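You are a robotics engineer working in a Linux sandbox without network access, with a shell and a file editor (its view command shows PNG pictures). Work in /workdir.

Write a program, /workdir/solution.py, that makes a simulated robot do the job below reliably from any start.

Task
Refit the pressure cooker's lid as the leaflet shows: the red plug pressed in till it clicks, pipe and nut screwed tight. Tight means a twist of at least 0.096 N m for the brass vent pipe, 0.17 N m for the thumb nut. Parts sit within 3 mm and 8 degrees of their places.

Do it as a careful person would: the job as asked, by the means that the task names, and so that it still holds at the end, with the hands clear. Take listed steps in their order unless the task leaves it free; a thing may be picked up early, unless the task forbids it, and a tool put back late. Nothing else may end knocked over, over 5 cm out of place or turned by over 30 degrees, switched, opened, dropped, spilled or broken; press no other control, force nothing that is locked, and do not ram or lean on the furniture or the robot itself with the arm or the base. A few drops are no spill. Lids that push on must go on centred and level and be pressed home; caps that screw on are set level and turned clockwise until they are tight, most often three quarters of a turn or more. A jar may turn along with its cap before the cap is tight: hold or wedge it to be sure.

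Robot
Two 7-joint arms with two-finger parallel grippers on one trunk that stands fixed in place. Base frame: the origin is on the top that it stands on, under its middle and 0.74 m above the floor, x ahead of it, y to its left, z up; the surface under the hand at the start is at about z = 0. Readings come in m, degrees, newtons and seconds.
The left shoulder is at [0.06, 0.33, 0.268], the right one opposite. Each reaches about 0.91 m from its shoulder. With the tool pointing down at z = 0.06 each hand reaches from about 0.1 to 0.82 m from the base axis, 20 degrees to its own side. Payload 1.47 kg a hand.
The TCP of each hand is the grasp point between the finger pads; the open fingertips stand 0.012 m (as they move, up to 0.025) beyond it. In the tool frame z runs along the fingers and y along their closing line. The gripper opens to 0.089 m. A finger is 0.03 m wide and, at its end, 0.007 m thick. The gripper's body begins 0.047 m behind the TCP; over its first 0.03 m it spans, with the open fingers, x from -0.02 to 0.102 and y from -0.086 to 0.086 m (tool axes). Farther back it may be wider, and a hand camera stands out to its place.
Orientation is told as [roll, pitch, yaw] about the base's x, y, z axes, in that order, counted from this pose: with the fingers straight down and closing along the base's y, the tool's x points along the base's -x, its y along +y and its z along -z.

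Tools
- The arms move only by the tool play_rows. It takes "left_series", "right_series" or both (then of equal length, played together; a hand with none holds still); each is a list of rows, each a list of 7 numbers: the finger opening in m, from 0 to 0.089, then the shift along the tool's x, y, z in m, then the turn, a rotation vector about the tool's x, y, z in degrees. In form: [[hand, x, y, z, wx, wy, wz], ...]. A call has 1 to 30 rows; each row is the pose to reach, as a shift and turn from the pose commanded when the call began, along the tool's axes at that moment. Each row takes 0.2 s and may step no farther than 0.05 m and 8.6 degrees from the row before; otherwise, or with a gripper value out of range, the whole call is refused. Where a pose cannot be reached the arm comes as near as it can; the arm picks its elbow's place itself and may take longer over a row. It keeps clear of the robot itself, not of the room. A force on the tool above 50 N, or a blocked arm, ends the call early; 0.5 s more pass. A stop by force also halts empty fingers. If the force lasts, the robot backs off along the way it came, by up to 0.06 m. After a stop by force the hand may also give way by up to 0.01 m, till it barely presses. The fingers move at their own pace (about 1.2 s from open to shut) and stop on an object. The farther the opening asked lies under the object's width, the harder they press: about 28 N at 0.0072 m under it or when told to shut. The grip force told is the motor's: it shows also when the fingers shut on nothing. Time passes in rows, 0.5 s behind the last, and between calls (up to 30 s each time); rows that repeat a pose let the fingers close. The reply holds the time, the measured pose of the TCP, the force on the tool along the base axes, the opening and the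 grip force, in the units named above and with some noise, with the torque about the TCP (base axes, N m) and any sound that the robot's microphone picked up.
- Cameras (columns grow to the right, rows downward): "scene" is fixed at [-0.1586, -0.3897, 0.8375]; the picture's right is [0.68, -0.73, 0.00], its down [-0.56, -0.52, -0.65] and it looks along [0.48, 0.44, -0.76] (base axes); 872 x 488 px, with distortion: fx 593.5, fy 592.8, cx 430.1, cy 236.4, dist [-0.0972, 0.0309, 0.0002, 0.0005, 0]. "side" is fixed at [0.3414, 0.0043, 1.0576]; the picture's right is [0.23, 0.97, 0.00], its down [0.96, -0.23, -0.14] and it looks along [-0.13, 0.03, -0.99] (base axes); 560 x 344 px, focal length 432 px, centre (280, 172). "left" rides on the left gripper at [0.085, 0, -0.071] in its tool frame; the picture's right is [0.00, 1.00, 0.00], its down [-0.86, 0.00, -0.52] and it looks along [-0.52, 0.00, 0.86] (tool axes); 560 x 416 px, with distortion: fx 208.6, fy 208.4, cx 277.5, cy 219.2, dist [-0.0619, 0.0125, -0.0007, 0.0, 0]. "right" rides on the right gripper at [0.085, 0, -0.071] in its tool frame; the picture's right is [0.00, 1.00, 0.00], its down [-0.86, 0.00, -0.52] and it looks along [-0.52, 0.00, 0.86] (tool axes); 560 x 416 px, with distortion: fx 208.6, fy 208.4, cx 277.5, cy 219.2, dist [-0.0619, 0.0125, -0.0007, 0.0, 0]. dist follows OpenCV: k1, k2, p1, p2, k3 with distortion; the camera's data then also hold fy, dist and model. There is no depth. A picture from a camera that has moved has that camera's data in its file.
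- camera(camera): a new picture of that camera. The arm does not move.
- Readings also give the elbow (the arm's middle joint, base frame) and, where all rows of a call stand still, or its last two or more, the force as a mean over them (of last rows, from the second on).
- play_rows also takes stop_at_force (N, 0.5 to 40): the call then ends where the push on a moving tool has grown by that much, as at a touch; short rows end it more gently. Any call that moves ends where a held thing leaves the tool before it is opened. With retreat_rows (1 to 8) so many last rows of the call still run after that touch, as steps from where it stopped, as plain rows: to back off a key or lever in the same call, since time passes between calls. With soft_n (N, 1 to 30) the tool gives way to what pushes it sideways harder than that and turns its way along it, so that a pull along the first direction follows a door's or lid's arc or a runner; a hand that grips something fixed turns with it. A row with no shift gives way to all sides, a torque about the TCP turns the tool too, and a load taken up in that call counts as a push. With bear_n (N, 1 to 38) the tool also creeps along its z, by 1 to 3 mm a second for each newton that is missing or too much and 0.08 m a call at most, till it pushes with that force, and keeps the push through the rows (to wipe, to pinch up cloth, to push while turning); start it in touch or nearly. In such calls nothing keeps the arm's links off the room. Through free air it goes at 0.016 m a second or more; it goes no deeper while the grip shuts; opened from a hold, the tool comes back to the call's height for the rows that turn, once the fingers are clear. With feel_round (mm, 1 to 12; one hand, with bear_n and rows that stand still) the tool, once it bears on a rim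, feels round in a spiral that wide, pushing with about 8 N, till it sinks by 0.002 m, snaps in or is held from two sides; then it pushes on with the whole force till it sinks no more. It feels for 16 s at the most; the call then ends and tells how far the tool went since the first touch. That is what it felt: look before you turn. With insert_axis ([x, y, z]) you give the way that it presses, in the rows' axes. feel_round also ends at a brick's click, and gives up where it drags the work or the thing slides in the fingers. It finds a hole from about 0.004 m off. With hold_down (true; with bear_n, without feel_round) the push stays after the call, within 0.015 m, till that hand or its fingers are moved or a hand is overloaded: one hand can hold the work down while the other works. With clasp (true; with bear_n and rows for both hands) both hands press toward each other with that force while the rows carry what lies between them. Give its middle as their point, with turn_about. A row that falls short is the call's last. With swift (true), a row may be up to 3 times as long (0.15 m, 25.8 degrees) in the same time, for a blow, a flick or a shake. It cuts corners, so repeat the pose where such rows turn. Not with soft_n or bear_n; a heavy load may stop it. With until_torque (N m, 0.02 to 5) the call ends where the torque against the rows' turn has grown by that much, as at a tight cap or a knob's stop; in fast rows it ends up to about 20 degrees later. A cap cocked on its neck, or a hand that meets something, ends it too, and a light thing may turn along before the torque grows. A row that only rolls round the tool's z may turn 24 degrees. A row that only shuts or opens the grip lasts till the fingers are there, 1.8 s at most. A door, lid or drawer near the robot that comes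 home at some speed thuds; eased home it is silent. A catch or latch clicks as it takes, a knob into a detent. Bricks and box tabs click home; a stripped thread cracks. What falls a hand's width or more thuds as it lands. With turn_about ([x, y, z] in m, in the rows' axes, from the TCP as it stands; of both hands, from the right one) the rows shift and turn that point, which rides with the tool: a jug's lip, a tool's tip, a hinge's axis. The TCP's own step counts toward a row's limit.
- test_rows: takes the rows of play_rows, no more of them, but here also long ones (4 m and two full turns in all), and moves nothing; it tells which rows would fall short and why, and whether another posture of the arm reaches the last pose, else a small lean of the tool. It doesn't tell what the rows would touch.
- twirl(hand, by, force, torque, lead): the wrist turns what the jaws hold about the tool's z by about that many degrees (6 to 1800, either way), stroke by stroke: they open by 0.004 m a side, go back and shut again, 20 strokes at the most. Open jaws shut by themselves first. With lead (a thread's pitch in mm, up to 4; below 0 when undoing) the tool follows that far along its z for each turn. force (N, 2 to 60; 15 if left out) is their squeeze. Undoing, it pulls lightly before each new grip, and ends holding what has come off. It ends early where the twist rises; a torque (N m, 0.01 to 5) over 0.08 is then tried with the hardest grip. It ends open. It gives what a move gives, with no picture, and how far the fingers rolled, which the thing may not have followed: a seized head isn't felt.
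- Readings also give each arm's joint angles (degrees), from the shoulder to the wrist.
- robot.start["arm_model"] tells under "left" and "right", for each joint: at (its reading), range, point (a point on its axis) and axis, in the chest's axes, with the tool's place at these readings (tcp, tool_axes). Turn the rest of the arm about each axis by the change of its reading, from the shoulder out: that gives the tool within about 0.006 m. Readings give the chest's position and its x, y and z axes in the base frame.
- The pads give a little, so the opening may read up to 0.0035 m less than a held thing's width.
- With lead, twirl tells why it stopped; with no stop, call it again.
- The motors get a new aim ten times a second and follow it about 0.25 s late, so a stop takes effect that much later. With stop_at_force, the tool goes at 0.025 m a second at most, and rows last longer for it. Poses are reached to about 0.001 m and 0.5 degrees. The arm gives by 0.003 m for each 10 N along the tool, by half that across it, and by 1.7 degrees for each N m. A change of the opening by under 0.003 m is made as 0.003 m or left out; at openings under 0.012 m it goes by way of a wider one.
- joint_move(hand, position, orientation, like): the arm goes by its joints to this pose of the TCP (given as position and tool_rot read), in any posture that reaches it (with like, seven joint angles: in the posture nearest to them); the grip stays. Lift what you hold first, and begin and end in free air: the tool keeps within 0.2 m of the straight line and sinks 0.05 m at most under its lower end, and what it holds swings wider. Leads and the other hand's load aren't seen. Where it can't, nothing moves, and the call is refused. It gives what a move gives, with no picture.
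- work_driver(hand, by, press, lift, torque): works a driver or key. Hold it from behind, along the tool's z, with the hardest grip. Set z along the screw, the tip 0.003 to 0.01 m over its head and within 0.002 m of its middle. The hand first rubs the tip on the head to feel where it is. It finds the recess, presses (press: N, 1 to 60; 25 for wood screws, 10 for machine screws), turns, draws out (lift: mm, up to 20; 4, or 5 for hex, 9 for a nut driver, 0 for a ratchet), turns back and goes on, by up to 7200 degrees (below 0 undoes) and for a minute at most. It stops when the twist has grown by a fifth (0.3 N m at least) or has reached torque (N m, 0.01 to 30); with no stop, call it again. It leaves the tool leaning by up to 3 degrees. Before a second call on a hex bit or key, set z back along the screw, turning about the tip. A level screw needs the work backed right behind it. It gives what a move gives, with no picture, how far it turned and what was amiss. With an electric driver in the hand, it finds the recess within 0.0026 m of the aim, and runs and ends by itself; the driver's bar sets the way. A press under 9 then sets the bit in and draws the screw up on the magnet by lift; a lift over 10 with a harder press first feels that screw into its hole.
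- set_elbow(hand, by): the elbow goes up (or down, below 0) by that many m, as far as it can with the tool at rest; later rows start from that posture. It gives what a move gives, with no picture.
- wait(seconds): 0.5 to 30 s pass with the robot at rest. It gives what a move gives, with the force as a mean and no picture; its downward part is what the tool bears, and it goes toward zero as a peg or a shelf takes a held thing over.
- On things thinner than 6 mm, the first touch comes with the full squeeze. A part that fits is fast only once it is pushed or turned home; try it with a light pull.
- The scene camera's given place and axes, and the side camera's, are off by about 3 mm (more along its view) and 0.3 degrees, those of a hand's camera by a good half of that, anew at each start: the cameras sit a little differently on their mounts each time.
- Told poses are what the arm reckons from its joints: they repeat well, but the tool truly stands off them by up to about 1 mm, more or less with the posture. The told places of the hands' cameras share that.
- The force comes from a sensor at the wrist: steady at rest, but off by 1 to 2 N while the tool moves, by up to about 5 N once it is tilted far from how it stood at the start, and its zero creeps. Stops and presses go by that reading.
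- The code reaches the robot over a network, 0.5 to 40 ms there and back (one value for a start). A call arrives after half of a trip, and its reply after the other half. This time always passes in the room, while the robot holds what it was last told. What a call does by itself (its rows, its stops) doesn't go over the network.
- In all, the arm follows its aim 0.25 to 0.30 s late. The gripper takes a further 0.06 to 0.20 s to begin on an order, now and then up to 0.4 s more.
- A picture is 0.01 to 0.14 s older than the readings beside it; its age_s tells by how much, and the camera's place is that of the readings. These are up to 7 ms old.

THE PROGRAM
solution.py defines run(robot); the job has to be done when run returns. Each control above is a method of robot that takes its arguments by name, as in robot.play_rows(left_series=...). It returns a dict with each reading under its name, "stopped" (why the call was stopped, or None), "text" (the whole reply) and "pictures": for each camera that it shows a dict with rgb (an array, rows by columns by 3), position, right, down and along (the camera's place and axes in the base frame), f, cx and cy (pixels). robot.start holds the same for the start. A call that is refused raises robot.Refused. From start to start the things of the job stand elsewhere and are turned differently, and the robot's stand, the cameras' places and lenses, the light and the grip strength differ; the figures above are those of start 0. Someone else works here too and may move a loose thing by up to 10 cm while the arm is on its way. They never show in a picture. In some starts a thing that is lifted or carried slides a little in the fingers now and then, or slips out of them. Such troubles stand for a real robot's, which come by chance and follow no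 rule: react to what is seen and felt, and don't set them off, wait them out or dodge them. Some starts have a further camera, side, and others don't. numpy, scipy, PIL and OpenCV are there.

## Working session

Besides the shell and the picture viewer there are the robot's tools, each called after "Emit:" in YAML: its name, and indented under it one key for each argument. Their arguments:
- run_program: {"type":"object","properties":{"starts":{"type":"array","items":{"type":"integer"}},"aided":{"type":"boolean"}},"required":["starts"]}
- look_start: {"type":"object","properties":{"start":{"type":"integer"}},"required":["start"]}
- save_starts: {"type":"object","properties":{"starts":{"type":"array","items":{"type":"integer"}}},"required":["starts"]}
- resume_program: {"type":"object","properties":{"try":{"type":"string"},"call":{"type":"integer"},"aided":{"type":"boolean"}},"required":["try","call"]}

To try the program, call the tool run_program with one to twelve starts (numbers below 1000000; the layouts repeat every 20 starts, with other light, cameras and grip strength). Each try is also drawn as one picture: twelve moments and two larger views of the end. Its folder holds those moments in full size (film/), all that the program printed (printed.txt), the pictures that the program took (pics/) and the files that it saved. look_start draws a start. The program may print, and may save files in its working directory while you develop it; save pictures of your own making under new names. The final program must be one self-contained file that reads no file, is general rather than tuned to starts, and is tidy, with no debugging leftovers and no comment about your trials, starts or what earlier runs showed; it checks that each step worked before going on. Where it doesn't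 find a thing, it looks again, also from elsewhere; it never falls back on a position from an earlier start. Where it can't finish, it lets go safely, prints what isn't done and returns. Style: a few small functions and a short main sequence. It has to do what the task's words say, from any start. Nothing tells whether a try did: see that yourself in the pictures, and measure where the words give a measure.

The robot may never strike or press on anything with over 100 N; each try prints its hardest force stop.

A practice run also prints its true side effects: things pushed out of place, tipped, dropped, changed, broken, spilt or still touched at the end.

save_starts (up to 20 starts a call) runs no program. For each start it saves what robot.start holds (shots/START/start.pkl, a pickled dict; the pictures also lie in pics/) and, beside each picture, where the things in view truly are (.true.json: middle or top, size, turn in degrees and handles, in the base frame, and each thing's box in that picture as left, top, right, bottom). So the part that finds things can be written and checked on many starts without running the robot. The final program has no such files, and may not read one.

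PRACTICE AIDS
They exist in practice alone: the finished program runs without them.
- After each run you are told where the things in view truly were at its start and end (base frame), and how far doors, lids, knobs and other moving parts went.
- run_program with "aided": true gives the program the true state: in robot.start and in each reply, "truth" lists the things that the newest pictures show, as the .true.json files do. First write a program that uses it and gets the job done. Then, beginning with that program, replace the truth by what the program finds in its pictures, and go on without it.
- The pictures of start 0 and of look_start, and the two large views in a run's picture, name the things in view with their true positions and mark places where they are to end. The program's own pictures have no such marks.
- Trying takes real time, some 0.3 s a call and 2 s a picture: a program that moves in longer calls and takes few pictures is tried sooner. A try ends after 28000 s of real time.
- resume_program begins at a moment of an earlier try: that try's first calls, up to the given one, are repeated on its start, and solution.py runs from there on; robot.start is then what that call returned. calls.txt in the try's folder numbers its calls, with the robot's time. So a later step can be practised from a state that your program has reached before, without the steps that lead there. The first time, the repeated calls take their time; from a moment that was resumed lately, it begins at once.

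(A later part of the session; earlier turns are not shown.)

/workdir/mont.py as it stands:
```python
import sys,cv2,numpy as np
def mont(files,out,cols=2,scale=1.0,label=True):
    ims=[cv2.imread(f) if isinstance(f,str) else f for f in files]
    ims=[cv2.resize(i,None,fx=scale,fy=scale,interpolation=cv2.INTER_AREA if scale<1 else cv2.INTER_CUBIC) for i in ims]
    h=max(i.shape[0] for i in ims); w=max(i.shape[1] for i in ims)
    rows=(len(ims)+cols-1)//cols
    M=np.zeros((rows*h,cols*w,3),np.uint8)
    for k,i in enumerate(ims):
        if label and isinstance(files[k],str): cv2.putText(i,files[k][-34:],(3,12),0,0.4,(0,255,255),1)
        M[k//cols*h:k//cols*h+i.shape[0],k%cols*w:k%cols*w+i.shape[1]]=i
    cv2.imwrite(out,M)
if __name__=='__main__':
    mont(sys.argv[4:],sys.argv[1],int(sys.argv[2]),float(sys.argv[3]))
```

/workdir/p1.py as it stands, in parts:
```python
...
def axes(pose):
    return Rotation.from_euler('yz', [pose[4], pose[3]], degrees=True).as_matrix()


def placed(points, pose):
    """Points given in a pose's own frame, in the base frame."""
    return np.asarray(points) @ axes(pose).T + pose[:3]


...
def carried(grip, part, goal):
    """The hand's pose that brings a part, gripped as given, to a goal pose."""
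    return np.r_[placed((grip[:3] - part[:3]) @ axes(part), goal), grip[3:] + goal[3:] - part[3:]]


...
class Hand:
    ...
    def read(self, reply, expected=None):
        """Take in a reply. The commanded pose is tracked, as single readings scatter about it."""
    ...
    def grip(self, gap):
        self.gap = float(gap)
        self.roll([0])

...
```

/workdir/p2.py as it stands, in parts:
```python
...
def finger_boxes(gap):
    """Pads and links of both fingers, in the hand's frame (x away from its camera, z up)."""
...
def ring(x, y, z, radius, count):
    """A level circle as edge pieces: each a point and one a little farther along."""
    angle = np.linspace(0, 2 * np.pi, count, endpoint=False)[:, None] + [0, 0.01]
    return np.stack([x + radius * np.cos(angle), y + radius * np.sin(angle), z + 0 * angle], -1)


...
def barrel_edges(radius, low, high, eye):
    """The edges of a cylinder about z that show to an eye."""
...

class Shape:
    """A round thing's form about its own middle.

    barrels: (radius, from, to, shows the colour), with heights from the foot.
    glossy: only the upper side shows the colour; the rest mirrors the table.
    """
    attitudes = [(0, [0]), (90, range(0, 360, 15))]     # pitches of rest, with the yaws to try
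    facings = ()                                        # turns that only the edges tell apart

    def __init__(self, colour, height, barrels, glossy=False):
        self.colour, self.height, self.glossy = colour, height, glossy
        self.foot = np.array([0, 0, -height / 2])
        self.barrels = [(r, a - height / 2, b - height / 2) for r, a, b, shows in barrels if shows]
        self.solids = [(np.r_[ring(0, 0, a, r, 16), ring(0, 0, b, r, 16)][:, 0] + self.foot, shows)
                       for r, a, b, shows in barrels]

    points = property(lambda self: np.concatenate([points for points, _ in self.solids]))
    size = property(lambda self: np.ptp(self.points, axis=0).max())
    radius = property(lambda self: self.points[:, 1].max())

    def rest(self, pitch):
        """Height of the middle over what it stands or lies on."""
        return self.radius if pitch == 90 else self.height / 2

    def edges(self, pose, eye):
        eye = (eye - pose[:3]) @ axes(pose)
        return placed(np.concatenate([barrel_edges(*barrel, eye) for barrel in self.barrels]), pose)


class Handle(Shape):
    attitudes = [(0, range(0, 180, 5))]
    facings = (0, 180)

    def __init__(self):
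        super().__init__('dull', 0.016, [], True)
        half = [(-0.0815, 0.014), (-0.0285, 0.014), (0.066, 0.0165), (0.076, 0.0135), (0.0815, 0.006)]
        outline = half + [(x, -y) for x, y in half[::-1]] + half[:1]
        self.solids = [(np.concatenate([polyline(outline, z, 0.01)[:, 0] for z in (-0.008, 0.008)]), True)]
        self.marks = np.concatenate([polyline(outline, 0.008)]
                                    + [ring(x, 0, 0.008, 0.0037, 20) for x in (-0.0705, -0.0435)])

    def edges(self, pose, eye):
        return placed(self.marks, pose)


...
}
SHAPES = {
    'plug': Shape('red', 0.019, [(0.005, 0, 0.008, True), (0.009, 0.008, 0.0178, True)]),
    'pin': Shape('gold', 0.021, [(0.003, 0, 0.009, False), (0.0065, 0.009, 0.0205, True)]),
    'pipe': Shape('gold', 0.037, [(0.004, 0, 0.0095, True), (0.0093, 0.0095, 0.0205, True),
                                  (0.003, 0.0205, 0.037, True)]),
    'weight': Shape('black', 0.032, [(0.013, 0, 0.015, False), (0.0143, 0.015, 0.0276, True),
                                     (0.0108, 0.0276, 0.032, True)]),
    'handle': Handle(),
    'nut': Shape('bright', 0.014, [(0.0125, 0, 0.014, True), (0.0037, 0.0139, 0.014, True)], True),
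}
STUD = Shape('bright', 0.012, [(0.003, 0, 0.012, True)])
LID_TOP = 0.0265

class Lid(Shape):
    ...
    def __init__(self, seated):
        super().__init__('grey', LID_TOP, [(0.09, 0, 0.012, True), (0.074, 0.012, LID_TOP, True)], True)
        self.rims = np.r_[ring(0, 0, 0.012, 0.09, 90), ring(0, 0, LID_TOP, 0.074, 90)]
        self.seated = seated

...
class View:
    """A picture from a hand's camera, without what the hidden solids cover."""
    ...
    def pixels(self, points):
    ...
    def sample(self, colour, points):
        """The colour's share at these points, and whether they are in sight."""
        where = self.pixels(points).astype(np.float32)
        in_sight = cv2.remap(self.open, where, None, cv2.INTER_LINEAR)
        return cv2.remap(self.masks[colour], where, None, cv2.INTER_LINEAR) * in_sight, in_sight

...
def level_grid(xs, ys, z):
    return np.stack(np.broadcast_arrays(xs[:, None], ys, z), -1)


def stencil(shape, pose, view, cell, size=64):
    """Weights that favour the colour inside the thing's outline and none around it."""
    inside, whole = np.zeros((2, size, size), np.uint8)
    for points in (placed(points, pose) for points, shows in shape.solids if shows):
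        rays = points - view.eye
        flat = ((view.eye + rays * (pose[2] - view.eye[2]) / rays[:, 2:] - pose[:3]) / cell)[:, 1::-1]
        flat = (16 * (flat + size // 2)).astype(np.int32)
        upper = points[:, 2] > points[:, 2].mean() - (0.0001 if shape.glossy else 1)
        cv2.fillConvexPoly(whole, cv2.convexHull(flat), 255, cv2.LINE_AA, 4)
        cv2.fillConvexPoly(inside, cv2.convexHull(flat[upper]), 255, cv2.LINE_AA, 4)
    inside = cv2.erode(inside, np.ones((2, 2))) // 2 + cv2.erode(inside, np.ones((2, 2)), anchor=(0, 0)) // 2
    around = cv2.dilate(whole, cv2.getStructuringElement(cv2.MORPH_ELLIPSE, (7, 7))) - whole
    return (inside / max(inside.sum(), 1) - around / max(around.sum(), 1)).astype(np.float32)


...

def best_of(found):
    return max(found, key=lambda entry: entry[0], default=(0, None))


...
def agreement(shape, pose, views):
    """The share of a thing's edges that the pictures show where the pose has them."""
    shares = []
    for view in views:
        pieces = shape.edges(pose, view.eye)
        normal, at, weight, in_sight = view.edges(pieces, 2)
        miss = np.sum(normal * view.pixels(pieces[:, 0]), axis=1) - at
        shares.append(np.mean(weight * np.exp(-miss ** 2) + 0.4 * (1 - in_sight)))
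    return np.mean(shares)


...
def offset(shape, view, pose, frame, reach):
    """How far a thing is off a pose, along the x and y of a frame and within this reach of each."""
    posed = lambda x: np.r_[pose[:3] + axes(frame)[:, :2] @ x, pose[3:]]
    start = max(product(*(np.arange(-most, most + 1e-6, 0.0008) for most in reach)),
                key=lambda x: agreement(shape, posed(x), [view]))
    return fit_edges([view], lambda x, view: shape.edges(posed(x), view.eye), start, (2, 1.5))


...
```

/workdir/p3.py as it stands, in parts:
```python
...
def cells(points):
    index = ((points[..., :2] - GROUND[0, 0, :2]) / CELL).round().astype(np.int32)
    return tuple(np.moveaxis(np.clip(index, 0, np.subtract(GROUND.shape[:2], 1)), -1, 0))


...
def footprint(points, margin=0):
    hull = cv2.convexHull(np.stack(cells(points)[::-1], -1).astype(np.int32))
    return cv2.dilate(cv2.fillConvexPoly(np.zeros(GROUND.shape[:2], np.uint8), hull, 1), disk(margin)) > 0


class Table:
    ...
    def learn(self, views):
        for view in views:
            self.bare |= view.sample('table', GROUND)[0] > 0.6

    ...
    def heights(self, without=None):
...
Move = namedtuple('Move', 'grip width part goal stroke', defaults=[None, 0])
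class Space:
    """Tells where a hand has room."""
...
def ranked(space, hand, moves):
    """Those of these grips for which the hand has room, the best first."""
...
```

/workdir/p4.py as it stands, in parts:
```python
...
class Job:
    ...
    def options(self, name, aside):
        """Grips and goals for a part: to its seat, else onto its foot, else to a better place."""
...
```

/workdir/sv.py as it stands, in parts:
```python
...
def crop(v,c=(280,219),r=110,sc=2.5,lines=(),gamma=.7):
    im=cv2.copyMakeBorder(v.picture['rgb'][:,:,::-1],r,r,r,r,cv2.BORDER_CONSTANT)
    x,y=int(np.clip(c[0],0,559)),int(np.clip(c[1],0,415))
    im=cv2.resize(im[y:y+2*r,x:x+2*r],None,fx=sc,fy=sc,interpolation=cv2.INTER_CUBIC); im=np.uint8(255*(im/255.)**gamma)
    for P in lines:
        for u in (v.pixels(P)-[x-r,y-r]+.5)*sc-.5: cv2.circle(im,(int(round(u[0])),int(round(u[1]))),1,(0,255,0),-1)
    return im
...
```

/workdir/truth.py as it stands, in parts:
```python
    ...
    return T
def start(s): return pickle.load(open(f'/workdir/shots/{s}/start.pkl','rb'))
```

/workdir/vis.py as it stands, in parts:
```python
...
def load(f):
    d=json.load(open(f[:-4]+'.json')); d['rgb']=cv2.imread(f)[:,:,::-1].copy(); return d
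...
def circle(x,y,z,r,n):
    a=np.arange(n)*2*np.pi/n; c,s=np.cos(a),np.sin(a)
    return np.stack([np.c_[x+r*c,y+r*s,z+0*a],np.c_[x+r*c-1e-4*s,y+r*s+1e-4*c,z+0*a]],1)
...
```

```bash
cd /workdir && grep -v "test:" runs/024_start2/log.txt | cut -c1-200 | sed -n '8,122p'
```

```text
c67 t110 find lid list -> True [220.6 -11.8 13.2 326.8 0] <lid 219 -11 f0 y-34 t0> [0.79]
c67 t110 find pipe list -> True [468.7 86.4 9.3 43.7 90] <pipe 467 87 f0 y43 t90> [0.68, 0.0, 0.0, 0.0, 0.0]
c69 t110 plan plug False -> (L Move(grip[394.1 96.3 34.5 150.0 0] goal[174.0 -17.2 38.5 -41.8 0] 0)) 
c78 t126 find lid list -> True [220.6 -9.0 13.2 324.2 0] <lid 219 -11 f0 y-34 t0> [0.79]
c78 t126 calibrate L -> None [ 0.0008 -0.0024  0.0001 -0.0021  0.0008  0.0005] [220.6 -10.5 13.2 326.2 0] <lid 219 -11 f0 y-34 t0>
c80 t126 plan plug False -> (L Move(grip[394.1 96.3 34.5 150.0 0] goal[174.0 -15.4 38.5 -41.7 0] 0)) 
c85 t135 find plug list -> True [395.2 94.1 9.5 0.0 0] <plug 393 94 f0 y16 t0> [0.81]
c91 t143 pick L plug -> Move(grip[395.0 94.0 34.8 150.1 -0] goal[174.0 -15.4 38.5 -41.7 0] 0) w 0.0175
c95 t147 sight_lid L View -> True [220.6 -10.4 13.2 326.3 0] <lid 219 -11 f0 y-34 t0> agree 0.71
c95 t147 aim -> [174.0 -15.6 63.8 108.4 -0] <plug 174 -14 f103 y-25 t0>[175.0 -15.6 112.7 -41.6 -0] off [0.5 0.1]
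c100 t154      {'stop_at_force': 3} [173.9 -15.7  69.5] 108.4 F [-0.6, -0.8, 0.9] Mz 0.01 gap 0.0179 r 3: the force on the tool changed by as
c101 t156      {'bear_n': 6} [174.  -16.2  63.6] 108.4 F [-1.6, 2.3, 6.9] Mz 0.01 gap 0.0179 
c101 t156 insert [174.0 -15.6 63.8 108.4 -0] -> True [174.0 -16.2 63.6 108.4 0]
c106 t163      {'stop_at_force': 2.5} [174.  -15.5  72.6] 108.4 F [0.0, 0.1, 1.3] Mz 0.01 gap 0.0 r 7: the force on the tool changed by as
c106 t163 touch L plug -> 0.0006 
c107 t164      {'bear_n': 15} [174.9 -17.2  72.4] 108.3 F [-2.1, 3.2, 15.9] Mz 0.01 gap 0.0 
c108 t166      {'bear_n': 25} [174.8 -17.5  72.2] 108.3 F [-3.7, 6.2, 22.8] Mz 0.0 gap 0.0 
c109 t167 HEARD snap
c109 t167      {'bear_n': 32} [174.5 -17.1  71.5] 108.4 F [-0.1, 0.5, 1.9] Mz 0.0 gap 0.0 r 3: the force on the tool passed its li
c110 t168 fit plug -> None 
c112 t168 plan pin False -> (L Move(grip[458.1 174.4 36.5 165.0 0] goal[207.2 34.6 37.5 -48.5 0] 0)) 
c117 t174 find pin list -> True [459.3 173.2 10.5 0.0 0] <pin 458 173 f0 y97 t0> [0.8]
c123 t183 pick L pin -> Move(grip[459.3 173.2 36.4 164.9 0] goal[207.2 34.6 37.5 -48.5 0] 0) w 0.0133
c127 t188 sight_lid L View -> True [222.2 -11.0 13.2 325.8 0] <lid 221 -12 f0 y-34 t0> agree 0.70
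c127 t188 aim -> [209.3 33.7 63.4 116.4 0] <pin 206 36 f103 y48 t3>[207.1 35.6 113.7 -48.6 -0] off [ 0.5 -0.2]
c130 t192      {'stop_at_force': 3} [209.2  33.5  70.6] 116.3 F [0.2, 0.1, 0.0] Mz 0.0 gap 0.0133 r 4: the force on the tool changed by as
c131 t195      {'bear_n': 6} [209.4  33.2  62.9] 116.2 F [-1.8, 0.5, 5.6] Mz 0.01 gap 0.0127 
c131 t195 insert [209.3 33.7 63.4 116.4 0] -> True [209.4 33.2 62.9 116.2 0]
c136 t202      {'stop_at_force': 2.5} [209.3  33.5  72.2] 116.3 F [0.1, 0.2, 0.6] Mz 0.0 gap 0.0 r 7: the force on the tool changed by as
c136 t202 touch L pin -> -0.0008 
c137 t203 fit pin -> None 
c139 t203 plan pipe False -> (L Move(grip[466.2 84.0 28.0 223.7 0] goal[370.0 90.0 9.3 52.3 90] 0)) 
c144 t210 find pipe list -> True [467.4 86.4 9.3 42.4 90] <pipe 467 87 f0 y43 t90> [0.72]
c152 t220 pick L pipe -> Move(grip[465.0 84.3 28.4 222.3 -0] goal[370.0 90.0 9.3 52.3 90] 0) w 0.0189
c157 t225      {'stop_at_force': 2.5} [368.8  87.   28.2] -127.9 F [0.2, -0.1, 0.2] Mz 0.0 gap 0.0189 r 5: the force on the tool changed by as
c159 t228 put_down -> None 
c161 t228 plan pipe False -> (L Move(grip[385.9 110.6 29.6 52.3 50] goal[370.0 90.0 18.5 232.3 0] 0)) 
c168 t239 find pipe list -> True [372.9 88.6 9.3 60.1 90] <pipe 372 89 f-2 y-38 t90> [0.71]
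c176 t249 pick L pipe -> Move(grip[385.9 110.8 30.1 60.1 50] goal[370.0 90.0 18.5 232.3 0] 0) w 0.0068
c182 t260      {'stop_at_force': 2.5} [382.9 106.5  45.4] -127.8 F [1.5, 1.3, -0.9] Mz -0.03 gap 0.0068 r 4: the force on the tool changed by as
c184 t262 put_down -> None 
c186 t262 plan pipe False -> (L Move(grip[370.0 90.0 36.5 135.0 0] goal[222.2 -11.0 51.5 70.5 0] 180)) 
c192 t269 find pipe list -> True [372.3 90.1 18.5 0.0 0] <pipe 370 91 f0 y63 t0> [0.78]
c200 t280 pick L pipe -> Move(grip[372.5 90.5 36.1 135.1 0] goal[222.2 -11.0 51.5 70.5 0] 180) w 0.0192
c204 t284 sight_lid L View -> True [222.9 -10.9 13.2 325.5 0] <lid 221 -11 f0 y-35 t0> agree 0.66
c204 t284 aim -> [222.3 -10.9 69.1 205.6 0] <pipe 220 -12 f107 y133 t2>[222.3 -11.3 126.4 70.5 0] off [-0.6 -0.2]
c207 t290      {'stop_at_force': 3} [222.4 -10.7  69.4] -154.4 F [-0.1, 0.0, 0.5] Mz 0.0 gap 0.0189 r 3: the force on the tool changed by as
c207 t290 insert [222.3 -10.9 69.1 205.6 0] -> True [222.4 -10.7 69.4 205.6 0]
c208 t294      {'bear_n': 4, 'until_torque': 0.09} [222.5 -10.4  68.6] 25.2 F [-0.9, 0.8, 3.5] Mz 0.02 gap 0.0189 
c215 t305      {'bear_n': 4, 'until_torque': 0.09} [223.2 -11.4  66.4] 25.3 F [0.3, -0.8, 4.4] Mz 0.03 gap 0.0189 
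c220 t314      {'bear_n': 4, 'until_torque': 0.09} [221.8 -10.1  66.8] 25.4 F [-2.5, 0.5, 4.0] Mz 0.03 gap 0.0189 
c226 t326      {'bear_n': 4, 'until_torque': 0.09} [222.7 -11.4  66.4] 25.0 F [0.5, -1.4, 2.7] Mz 0.0 gap 0.0189 
c231 t336      {'bear_n': 4, 'until_torque': 0.09} [221.8 -10.5  67.2] 25.7 F [-1.8, 0.8, 3.9] Mz 0.02 gap 0.0189 
c236 t345      {'bear_n': 4, 'until_torque': 0.09} [223.4 -11.4  67.1] 25.2 F [0.3, -0.5, 4.8] Mz 0.02 gap 0.0189 
c243 t357      {'bear_n': 4, 'until_torque': 0.09} [221.8 -10.7  67.1] 25.1 F [-2.3, 0.6, 4.0] Mz 0.02 gap 0.0189 
c248 t367      {'bear_n': 4, 'until_torque': 0.09} [222.2 -11.1  67. ] 35.7 F [0.0, 0.2, 0.5] Mz -0.12 gap 0.0189 r 15: the torque grew by the amount aske
c255 t375      {'bear_n': 10} [223.3 -11.8  67.3] -158.8 F [0.1, 0.0, 7.1] Mz 0.13 gap 0.0189 
c255 t375 tighten [222.4 -10.7 67.3 205.6 0] -> True 
c261 t383      {'stop_at_force': 2.5} [223.4 -10.3  89.6] -158.8 F [0.0, 0.7, 1.1] Mz 0.0 gap 0.0 r 7: the force on the tool changed by as
c261 t383 touch L pipe -> -0.0004 
c262 t384 fit pipe -> None 
c308 t394 plan weight False -> (L Move(grip[155.5 240.9 41.2 150.0 -20] goal[340.0 90.0 16.0 79.4 0] 0)) 
c313 t402 find weight list -> True [153.3 240.0 16.0 0.0 0] <weight 151 241 f0 y-131 t0> [0.74]
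c322 t414 pick L weight -> Move(grip[153.9 239.3 41.2 150.3 -20] goal[340.0 90.0 16.0 79.4 0] 0) w 0.0293
c327 t421      {'stop_at_force': 2.5} [340.7  90.8  41.2] -130.2 F [1.2, 0.2, 0.0] Mz -0.02 gap 0.0293 r 5: the force on the tool changed by as
c329 t423 put_down -> None 
c331 t423 plan weight False -> (L Move(grip[340.0 90.0 40.0 135.0 0] goal[222.9 -10.9 66.0 -19.4 0] 0)) 
c337 t430 find weight list -> True [340.0 88.6 16.0 0.0 0] <weight 339 89 f0 y-52 t0> [0.77]
c345 t440 pick L weight -> Move(grip[339.9 88.6 40.2 134.8 -0] goal[222.9 -10.9 66.0 -19.4 0] 0) w 0.0296
c349 t444 sight_lid L View -> True [224.8 -11.9 13.2 677.3 0] <lid 223 -12 f0 y-43 t0> agree 0.66
c349 t444 aim -> [224.2 -12.9 90.2 115.4 -0] <weight 222 -10 f125 y-71 t1>[222.8 -11.0 140.9 -19.4 0] off [ 0.9 -0.9]
c352 t449      {'stop_at_force': 3} [224.5 -13.1  90.1] 115.4 F [0.5, 0.2, -0.2] Mz 0.01 gap 0.0296 r 6: the force on the tool changed by as
c352 t449 insert [224.2 -12.9 90.2 115.4 -0] -> True [224.5 -13.1 90.1 115.4 -0]
c357 t456      {'stop_at_force': 2.5} [225.4 -11.6 106.5] 115.4 F [0.5, 0.3, 1.0] Mz 0.0 gap 0.0 r 7: the force on the tool changed by as
c357 t456 touch L weight -> -0.0005 
c358 t457 fit weight -> None 
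c366 t465 plan handle False -> (R Move(grip[261.7 -189.4 28.0 208.3 0] goal[370.0 -300.0 8.0 95.5 0] 0)) 
c376 t483 find lid list -> True [225.0 -14.0 13.2 317.6 0] <lid 224 -12 f0 y-43 t0> [0.75]
c376 t483 calibrate R -> None [-0.0015  0.0001  0.001   0.0016  0.0003 -0.0001] [224.2 -13.5 13.2 317.2 0] <lid 224 -12 f0 y-43 t0>
c384 t495 plan handle False -> (R Move(grip[261.7 -189.4 28.0 208.3 0] goal[370.0 -300.0 8.0 95.5 0] 0)) 
c389 t503 find handle list -> True [226.6 -208.0 8.0 28.7 0] <handle 226 -208 f0 y28 t0> [0.85]
c395 t512 SETBACK the handle is not in the fingers
c425 t559 find lid list -> True [224.3 -13.4 13.2 318.0 0] <lid 224 -12 f0 y-43 t0> [0.71]
c425 t559 find handle list -> True [226.0 -208.4 8.0 28.4 0] <handle 226 -208 f0 y28 t0> [0.81, 0.0, 0.0, 0.0, 0.0]
c433 t573 plan handle False -> (R Move(grip[261.2 -189.4 28.0 208.4 0] goal[370.0 -300.0 8.0 95.5 0] 0)) 
c438 t580 find handle list -> True [226.3 -208.1 8.0 28.7 0] <handle 226 -208 f0 y28 t0> [0.85]
c444 t588 SETBACK the handle is not in the fingers
c475 t638 find lid list -> True [224.0 -13.6 13.2 318.2 0] <lid 224 -12 f0 y-43 t0> [0.7]
c475 t638 find handle list -> True [225.8 -208.6 8.0 28.2 0] <handle 226 -208 f0 y28 t0> [0.79, 0.0, 0.0, 0.0, 0.0]
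c482 t648 plan handle False -> (R Move(grip[261.0 -189.7 28.0 208.2 0] goal[370.0 -300.0 8.0 95.5 0] 0)) 
c487 t655 find handle list -> True [227.0 -208.0 8.0 28.7 0] <handle 226 -208 f0 y28 t0> [0.85]
c493 t663 SETBACK the handle is not in the fingers
c523 t710 find lid list -> True [224.0 -13.6 13.2 317.9 0] <lid 224 -12 f0 y-43 t0> [0.7]
c523 t710 find handle list -> True [226.8 -207.5 8.0 28.9 0] <handle 226 -208 f0 y28 t0> [0.82, 0.0, 0.0, 0.0, 0.0]
c531 t722 plan handle False -> (R Move(grip[261.8 -188.1 28.0 208.9 0] goal[370.0 -300.0 8.0 95.5 0] 0)) 
c536 t729 find handle list -> True [227.3 -207.7 8.0 28.7 0] <handle 226 -208 f0 y28 t0> [0.85]
c541 t736 SETBACK the handle is not in the fingers
c572 t786 find lid list -> True [224.4 -13.5 13.2 317.8 0] <lid 224 -12 f0 y-43 t0> [0.7]
c572 t786 find handle list -> True [227.2 -207.7 8.0 29.2 0] <handle 226 -208 f0 y28 t0> [0.81, 0.0, 0.0, 0.0, 0.0]
c579 t798 plan handle False -> (R Move(grip[262.1 -188.1 28.0 209.2 0] goal[370.0 -300.0 8.0 95.5 0] 0)) 
c584 t805 find handle list -> True [227.1 -207.9 8.0 29.2 0] <handle 226 -208 f0 y28 t0> [0.86]
c592 t815 SETBACK the handle is not in the fingers
```

```bash
cd /workdir && python3 sv.py 024_start5 93 142 167 199 258 272
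```

```text
[0, 0, 8, 12, 16, 20, 28, 32, 36, 40, 48, 51, 54, 62, 72, 93, 107, 110, 113, 116, 123, 126, 129, 132, 142, 167, 182, 185, 188, 199, 220, 237, 258, 272, 284, 296, 304, 319, 331, 345, 353, 361, 373, 387]
```

View /workdir/v/a.png

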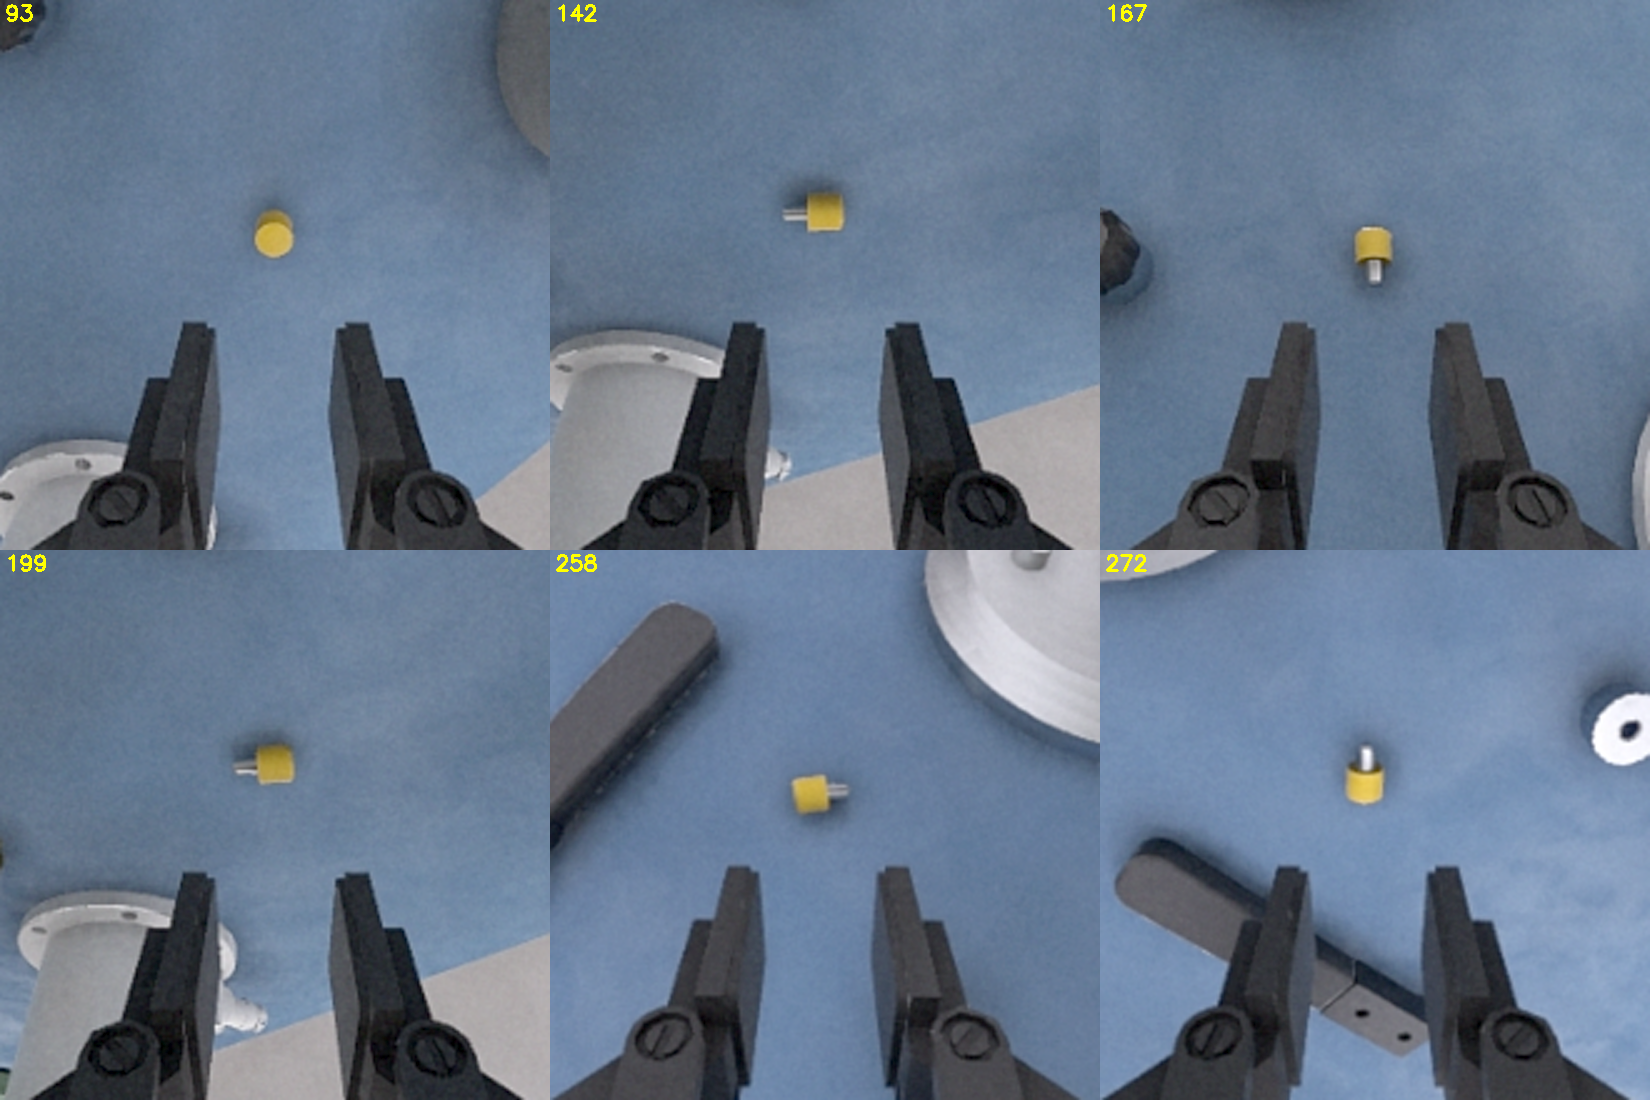

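```bash
cd /workdir
cat > rp.py <<'EOF'
"""offline replay helpers: state(run, call) -> job with fake robot"""
import sys,glob,pickle
exec(open('p1.py').read()+open('p2.py').read()+open('p3.py').read()+open('p4.py').read())
from mont import mont
np.set_printoptions(precision=4, suppress=True, linewidth=200)
def views(run): return pickle.load(open(glob.glob(f'runs/{run}/views.pkl')[0],'rb'))
def mk(d):
    return View(d['picture'],d['mount'],[placed(p,d['pose']) for p in finger_boxes(d['width'])+([] if d['load'] is None else [d['load']])])
class Fake:
    class Refused(Exception): pass
    def __init__(s,st): s.start=st
def state(run,call):
    D=views(run); s=int(run.split('start')[1])%20
    job=Job(Fake(pickle.load(open(f'shots/{s}/start.pkl','rb'))))
    job.table.bare[:]=False
    job.table.learn(mk(d) for d in D if d['call']<=call and (d['pose'][2]>.2))
    last=[d for d in D if d['call']<=call][-1]
    nxt=[d for d in D if d['call']>call]
    src=nxt[0] if nxt else last
    job.table.things.update(src['things']); job.table.seated.extend(src['seated'])
    for d in D:
        if d['call']<=call:
            for n,p in d['things'].items(): job.table.bare|=footprint(placed(job.table.shapes[n].points,p),.012)
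    return job
def hmap(job,name=None,sc=2):
    h=job.table.heights(name)
    im=cv2.applyColorMap(np.uint8(np.clip(np.sqrt(h/.15),0,1)*255),cv2.COLORMAP_JET); im[h==0]=255
    for n,p in job.table.things.items():
        c=cells(p[:3]); cv2.putText(im,n[:3],(int(c[1]),int(c[0])),0,.3,(0,0,0)) if 0 else cv2.circle(im,(int(c[1]),int(c[0])),2,(0,0,0),-1)
    return cv2.resize(im[::-1,::-1],None,fx=sc,fy=sc,interpolation=cv2.INTER_NEAREST)
EOF
cat > t20.py <<'EOF'
from rp import *
o=[]
for run,c in (('024_start4',113),('024_start12',172)):
    job=state(run,c); print(job.table.things, job.table.seated)
    o.append(hmap(job,'pipe',1.4))
    sp=Space(job.table.heights('pipe'))
    for hand in job.hands:
        for grips,goals in job.options('pipe',False):
            print(hand.name,len(grips),[(m.grip.round(3).tolist()) for m in ranked(sp,hand,grips)])
mont(o,'v/a.png',2)
EOF
python3 t20.py; grep "find pipe" runs/024_start4/log.txt runs/024_start12/log.txt; grep "test" runs/024_start12/log.txt | tail -8
```

```text
{'pipe': array([  0.2184,   0.1835,   0.0093, 116.07  ,  90.    ]), 'handle': array([ 0.4505, -0.3986,  0.008 , 88.4324,  0.    ]), 'weight': array([0.3026, 0.316 , 0.016 , 0.    , 0.    ]), 'nut': array([ 0.3425, -0.2825,  0.007 ,  0.    ,  0.    ]), 'lid': array([  0.3939,  -0.1092,   0.0132, 215.4054,   0.    ])} ['plug']
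left 1 []
left 10 []
right 1 []
right 10 []
{'handle': array([  0.1264,  -0.1132,   0.008 , 344.1433,   0.    ]), 'weight': array([  0.2757,   0.2173,   0.0143, 344.1635,  90.    ]), 'nut': array([ -0.055 ,   0.4364,   0.0125, 244.7639,  90.    ]), 'pipe': array([  0.2385,   0.3372,   0.0093, 331.68  ,  90.    ]), 'lid': array([  0.2516,   0.0777,   0.0132, 271.8633,   0.    ])} ['plug']
left 1 []
left 10 [[0.234, 0.339, 0.032, 151.68, 20.0]]
right 1 []
right 10 [[0.234, 0.339, 0.032, 151.68, 20.0]]
runs/024_start4/log.txt:c41 t58 find pipe list -> True [218.4 183.5 9.3 116.1 90] <pipe 218 185 f0 y112 t90> [0.61, 0.4, 0.0, 0.0, 0.0]
runs/024_start12/log.txt:c40 t58 find pipe list -> False None <pipe 244 339 f0 y-32 t90> [0.0, 0.0, 0.37, 0.43, 0.0]
runs/024_start12/log.txt:c66 t110 find pipe list -> True [238.5 337.2 9.3 331.7 90] <pipe 244 339 f0 y-32 t90> [0.52, 0.0, 0.0, 0.0, 0.0]
c173 t238   test: left hand would fall short: row 8, 9, 10, 11, 12 (row 8: joint 2, 4 at its end (1 is at the shoulder); short by 0.026 m and 3.0 de
c176 t244   test: left hand would fall short: row 12, 13, 14, 15, 16 (row 12: joint 2, 4 at its end (1 is at the shoulder); short by 0.01 m and 2.0 
c177 t244   test: left hand would fall short: row 12, 13, 14, 15, 16 (row 12: joint 2, 4 at its end (1 is at the shoulder); short by 0.01 m and 2.0 
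c178 t244   test: left hand would fall short: row 12, 13, 14, 15, 16 (row 12: joint 2, 4 at its end (1 is at the shoulder); short by 0.01 m and 2.0 
c179 t244   test: left hand would fall short: row 12, 13, 14, 15, 16 (row 12: joint 2, 4 at its end (1 is at the shoulder); short by 0.01 m and 2.0 
```

View /workdir/v/a.png

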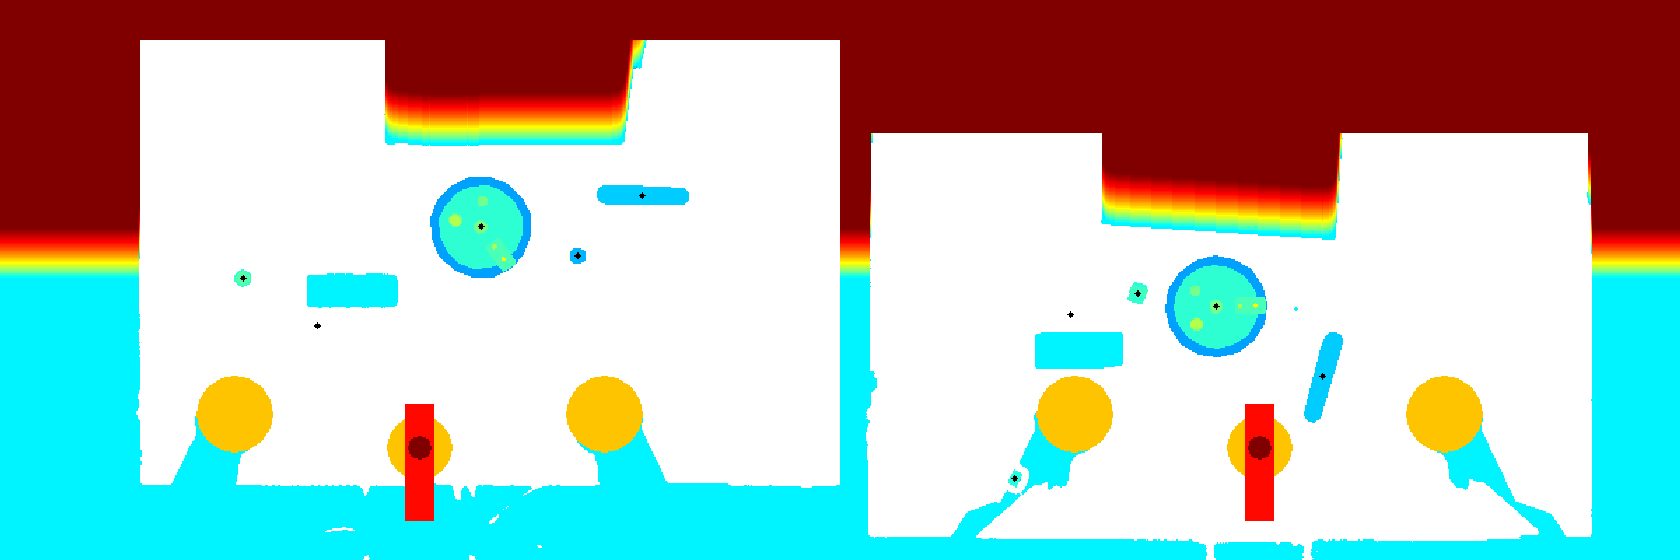

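```bash
cd /workdir && cat > t21.py <<'EOF'
from rp import *
from sv import crop
o=[]
for run in ['024_start3','024_start2','024_start10']:
  for d in views(run):
    if d['load'] is not None and d['held']:
        name,mv=d['held']; mv=Move(*mv); exp=carried(mv.part,mv.grip,d['pose'])
        v=View(d['picture'],d['mount']); off=offset(SHAPES[name],v,exp,d['pose'],(.012,.0016))
        t=d['truth'].get(name); tr=(np.array(t['centre'])-exp[:3])@axes(d['pose'])*1e3
        print(run,d['call'],name,(off*1e3).round(1),tr.round(1))
        fit=np.r_[exp[:3]+axes(d['pose'])[:,:2]@off,exp[3:]]
        o.append(crop(v,v.pixels(exp[:3]),40,4,[SHAPES[name].edges(fit,v.eye)[:,0]]))
mont(o,'v/a.png',5)
EOF
python3 t21.py
```

```text
024_start3 73 plug [ 3.1 -0.8] [ 0.  -0.4  0.7]
024_start3 100 plug [ 3.3 -1.1] [-0.3 -0.9  0.3]
024_start3 129 plug [-1.3 -1. ] [ 0.2 -1.   0.5]
024_start3 218 pin [1.2 0.1] [-0.5  0.4  0.5]
024_start3 294 pipe [0. 0.] [1.2 0.1 0.2]
024_start3 388 weight [ 0.3 -1. ] [-0.4 -0.4 -0.1]
024_start2 95 plug [0.5 0.1] [1.9 0.4 0.3]
024_start2 127 pin [ 0.5 -0.2] [0.9 0.8 0.3]
024_start2 204 pipe [-0.6 -0.2] [ 2.4 -0.3 -0.4]
024_start2 349 weight [ 0.9 -0.9] [1.2 0.3 0.1]
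024_start10 73 plug [1.  0.6] [1.4 0.1 0.2]
024_start10 110 pin [-1.5  0.9] [-1.3 -0.8  0.5]
024_start10 164 pipe [0. 0.] [-0.6 -0.1  0.2]
024_start10 311 weight [-0.   0.6] [-0.2 -0.4  0.4]
024_start10 354 handle [ 0.9 -0.8] [0.5 0.5 0.4]
024_start10 379 nut [-1.   0.4] [-1.5  0.3  0. ]
```

View /workdir/v/a.png

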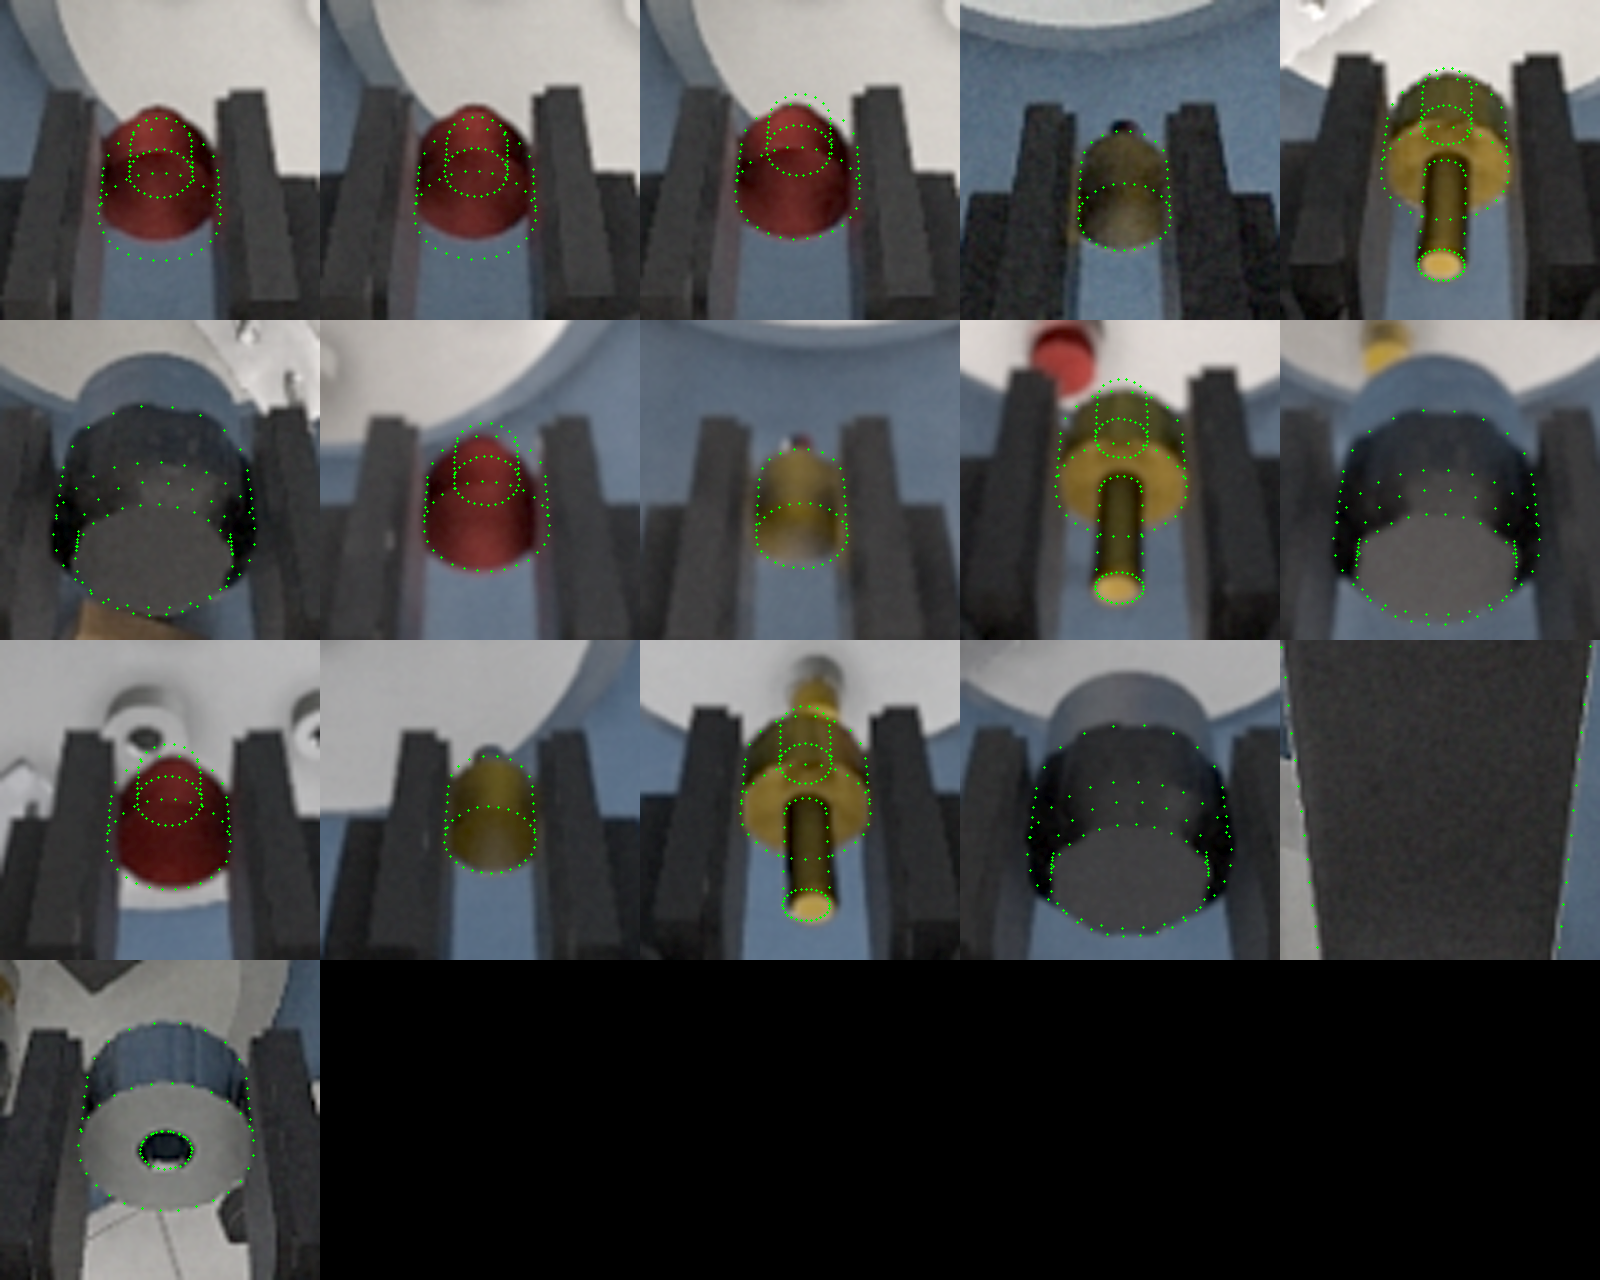

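```bash
cd /workdir && cp p2.py p2_old.py && python3 - <<'EOF'
s=open('p2.py').read()
a=s.index('class Shape:'); b=s.index('class Handle(Shape):')
s=s[:a]+'''class Shape:
    """A round thing's form about its own middle.

    barrels: (radius, from, to, colour), with heights from the foot.
    glossy: only the upper side shows the colour; the rest mirrors the table.
    """
    attitudes = [(0, [0]), (90, range(0, 360, 15))]     # pitches of rest, with the yaws to try
    facings = ()                                        # turns that only the edges tell apart

    def __init__(self, height, barrels, glossy=False):
        self.height, self.glossy, self.colour = height, glossy, max(barrels)[3]
        self.foot = np.array([0, 0, -height / 2])
        self.barrels = [(r, a - height / 2, b - height / 2) for r, a, b, _ in barrels]
        self.solids = [(np.r_[ring(0, 0, a, r, 16), ring(0, 0, b, r, 16)][:, 0] + self.foot, colour)
                       for r, a, b, colour in barrels]

    points = property(lambda self: np.concatenate([points for points, _ in self.solids]))
    size = property(lambda self: np.ptp(self.points, axis=0).max())
    radius = property(lambda self: self.points[:, 1].max())

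    def rest(self, pitch):
        """Height of the middle over what it stands or lies on."""
        return self.radius if pitch == 90 else self.height / 2

    def edges(self, pose, eye):
        """Edge pieces in the base frame; those that the thing itself hides have no length."""
        eye = (eye - pose[:3]) @ axes(pose)
        pieces = np.concatenate([barrel_edges(*barrel, eye) for barrel in self.barrels])
        rays = pieces[:, :1] + np.outer([0.001, 0.002, 0.004, 0.007, 0.011, 0.016], eye / np.linalg.norm(eye))
        out, z = np.hypot(rays[..., 0], rays[..., 1]), rays[..., 2]
        hidden = np.any([(out < r - 0.0005) & (a < z) & (z < b) for r, a, b in self.barrels], axis=(0, 2))
        pieces[hidden, 1] = pieces[hidden, 0]
        return placed(pieces, pose)


'''+s[b:]
s=s.replace("super().__init__('dull', 0.016, [], True)","super().__init__(0.016, [(0.0165, 0, 0.016, 'dull')], True)")
s=s.replace("for z in (-0.008, 0.008)]), True)]","for z in (-0.008, 0.008)]), 'dull')]")
a=s.index("SHAPES = {"); b=s.index("LID_TOP =")
s=s[:a]+'''SHAPES = {
    'plug': Shape(0.019, [(0.0047, 0.0012, 0.008, 'red'), (0.009, 0.008, 0.0178, 'red')]),
    'pin': Shape(0.021, [(0.003, 0.0005, 0.009, 'grey'), (0.0065, 0.009, 0.0205, 'gold')]),
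    'pipe': Shape(0.037, [(0.004, 0.0005, 0.0095, 'gold'), (0.0093, 0.0095, 0.0205, 'gold'),
                          (0.003, 0.0205, 0.037, 'gold')]),
    'weight': Shape(0.032, [(0.013, 0, 0.015, None), (0.0143, 0.015, 0.0276, 'black'),
                            (0.0108, 0.0276, 0.032, 'black')]),
    'handle': Handle(),
    'nut': Shape(0.014, [(0.0125, 0, 0.014, 'bright'), (0.0037, 0.0139, 0.014, 'bright')], True),
}
STUD = Shape(0.012, [(0.003, 0, 0.012, 'bright')])
'''+s[b:]
s=s.replace("super().__init__('grey', LID_TOP, [(0.09, 0, 0.012, True), (0.074, 0.012, LID_TOP, True)], True)","super().__init__(LID_TOP, [(0.09, 0, 0.012, 'grey'), (0.074, 0.012, LID_TOP, 'grey')], True)")
a=s.index("def stencil("); b=s.index("def best_of(")
s=s[:a]+'''def stencils(shape, pose, view, cell, size=64):
    """Weights, by colour, that favour the thing's colours inside its outline and not around it."""
    inside, whole, stem = np.zeros((3, size, size), np.uint8)
    for points, colour in shape.solids:
        points = placed(points, pose)
        rays = points - view.eye
        flat = ((view.eye + rays * (pose[2] - view.eye[2]) / rays[:, 2:] - pose[:3]) / cell)[:, 1::-1]
        flat = (16 * (flat + size // 2)).astype(np.int32)
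        upper = points[:, 2] > points[:, 2].mean() - (0.0001 if shape.glossy else 1)
        fill = lambda image, corners: cv2.fillConvexPoly(image, cv2.convexHull(corners), 255, cv2.LINE_AA, 4)
        if colour == shape.colour:
            fill(whole, flat)
            fill(inside, flat[upper])
        elif colour:
            fill(stem, flat)
    thinned = lambda image: sum(cv2.erode(image, np.ones((2, 2)), anchor=(k, k)) / 2 for k in (0, 1))
    around = cv2.dilate(whole, cv2.getStructuringElement(cv2.MORPH_ELLIPSE, (7, 7))) - whole
    inside, stem = thinned(inside), thinned(cv2.subtract(stem, whole))
    area = max(inside.sum(), 1)
    weights = {'grey': stem / area / 2, 'table': -stem / area / 2} if stem.any() else {}
    return {**weights, shape.colour: inside / area - around / max(around.sum(), 1)}


def match(shape, views, spot, floor, pitch, yaws):
    """The score (up to 1) and pose of the best fit of a thing's outline near a spot."""
    cell = (1.15 * shape.size + 0.05) / 64
    span, z = np.arange(-44, 44) * cell, floor + shape.rest(pitch)
    grid = level_grid(spot[0] + span, spot[1] + span, z)
    patches = {(view, colour): view.sample(colour, grid)[0]
               for view in views for colour in (shape.colour, 'grey', 'table')}
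    found = []
    for yaw in yaws:
        pose = np.r_[spot, z, yaw, pitch]
        scores = sum(cv2.matchTemplate(patches[view, colour], np.float32(weights), cv2.TM_CCORR)
                     for view in views for colour, weights in stencils(shape, pose, view, cell).items())
        pose[:2] += (np.array(np.unravel_index(scores.argmax(), scores.shape)) - 12) * cell
        found.append((scores.max() / len(views), pose))
    return best_of(found)


'''+s[b:]
s=s.replace("shares.append(np.mean(weight * np.exp(-miss ** 2) + 0.4 * (1 - in_sight)))","shares.append(np.mean((weight * np.exp(-miss ** 2) + 0.4 * (1 - in_sight))[normal.any(axis=1)]))")
open('p2.py','w').write(s)
EOF
python3 t21.py
```

```text
024_start3 73 plug [-0.7 -1.5] [ 0.  -0.4  0.7]
024_start3 100 plug [-0.7 -0.7] [-0.3 -0.9  0.3]
024_start3 129 plug [-1.1 -1.1] [ 0.2 -1.   0.5]
024_start3 218 pin [1.4 0.2] [-0.5  0.4  0.5]
024_start3 294 pipe [-1.2  0.3] [1.2 0.1 0.2]
024_start3 388 weight [ 0. -1.] [-0.4 -0.4 -0.1]
024_start2 95 plug [0.7 0.2] [1.9 0.4 0.3]
024_start2 127 pin [ 0.5 -0.2] [0.9 0.8 0.3]
024_start2 204 pipe [-0.7 -0.2] [ 2.4 -0.3 -0.4]
024_start2 349 weight [ 0.8 -0.9] [1.2 0.3 0.1]
024_start10 73 plug [1.5 0.7] [1.4 0.1 0.2]
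024_start10 110 pin [-1.   0.8] [-1.3 -0.8  0.5]
024_start10 164 pipe [-0.9  0.4] [-0.6 -0.1  0.2]
024_start10 311 weight [-0.2  0.6] [-0.2 -0.4  0.4]
024_start10 354 handle [ 0.9 -0.8] [0.5 0.5 0.4]
024_start10 379 nut [-1.   0.4] [-1.5  0.3  0. ]
```

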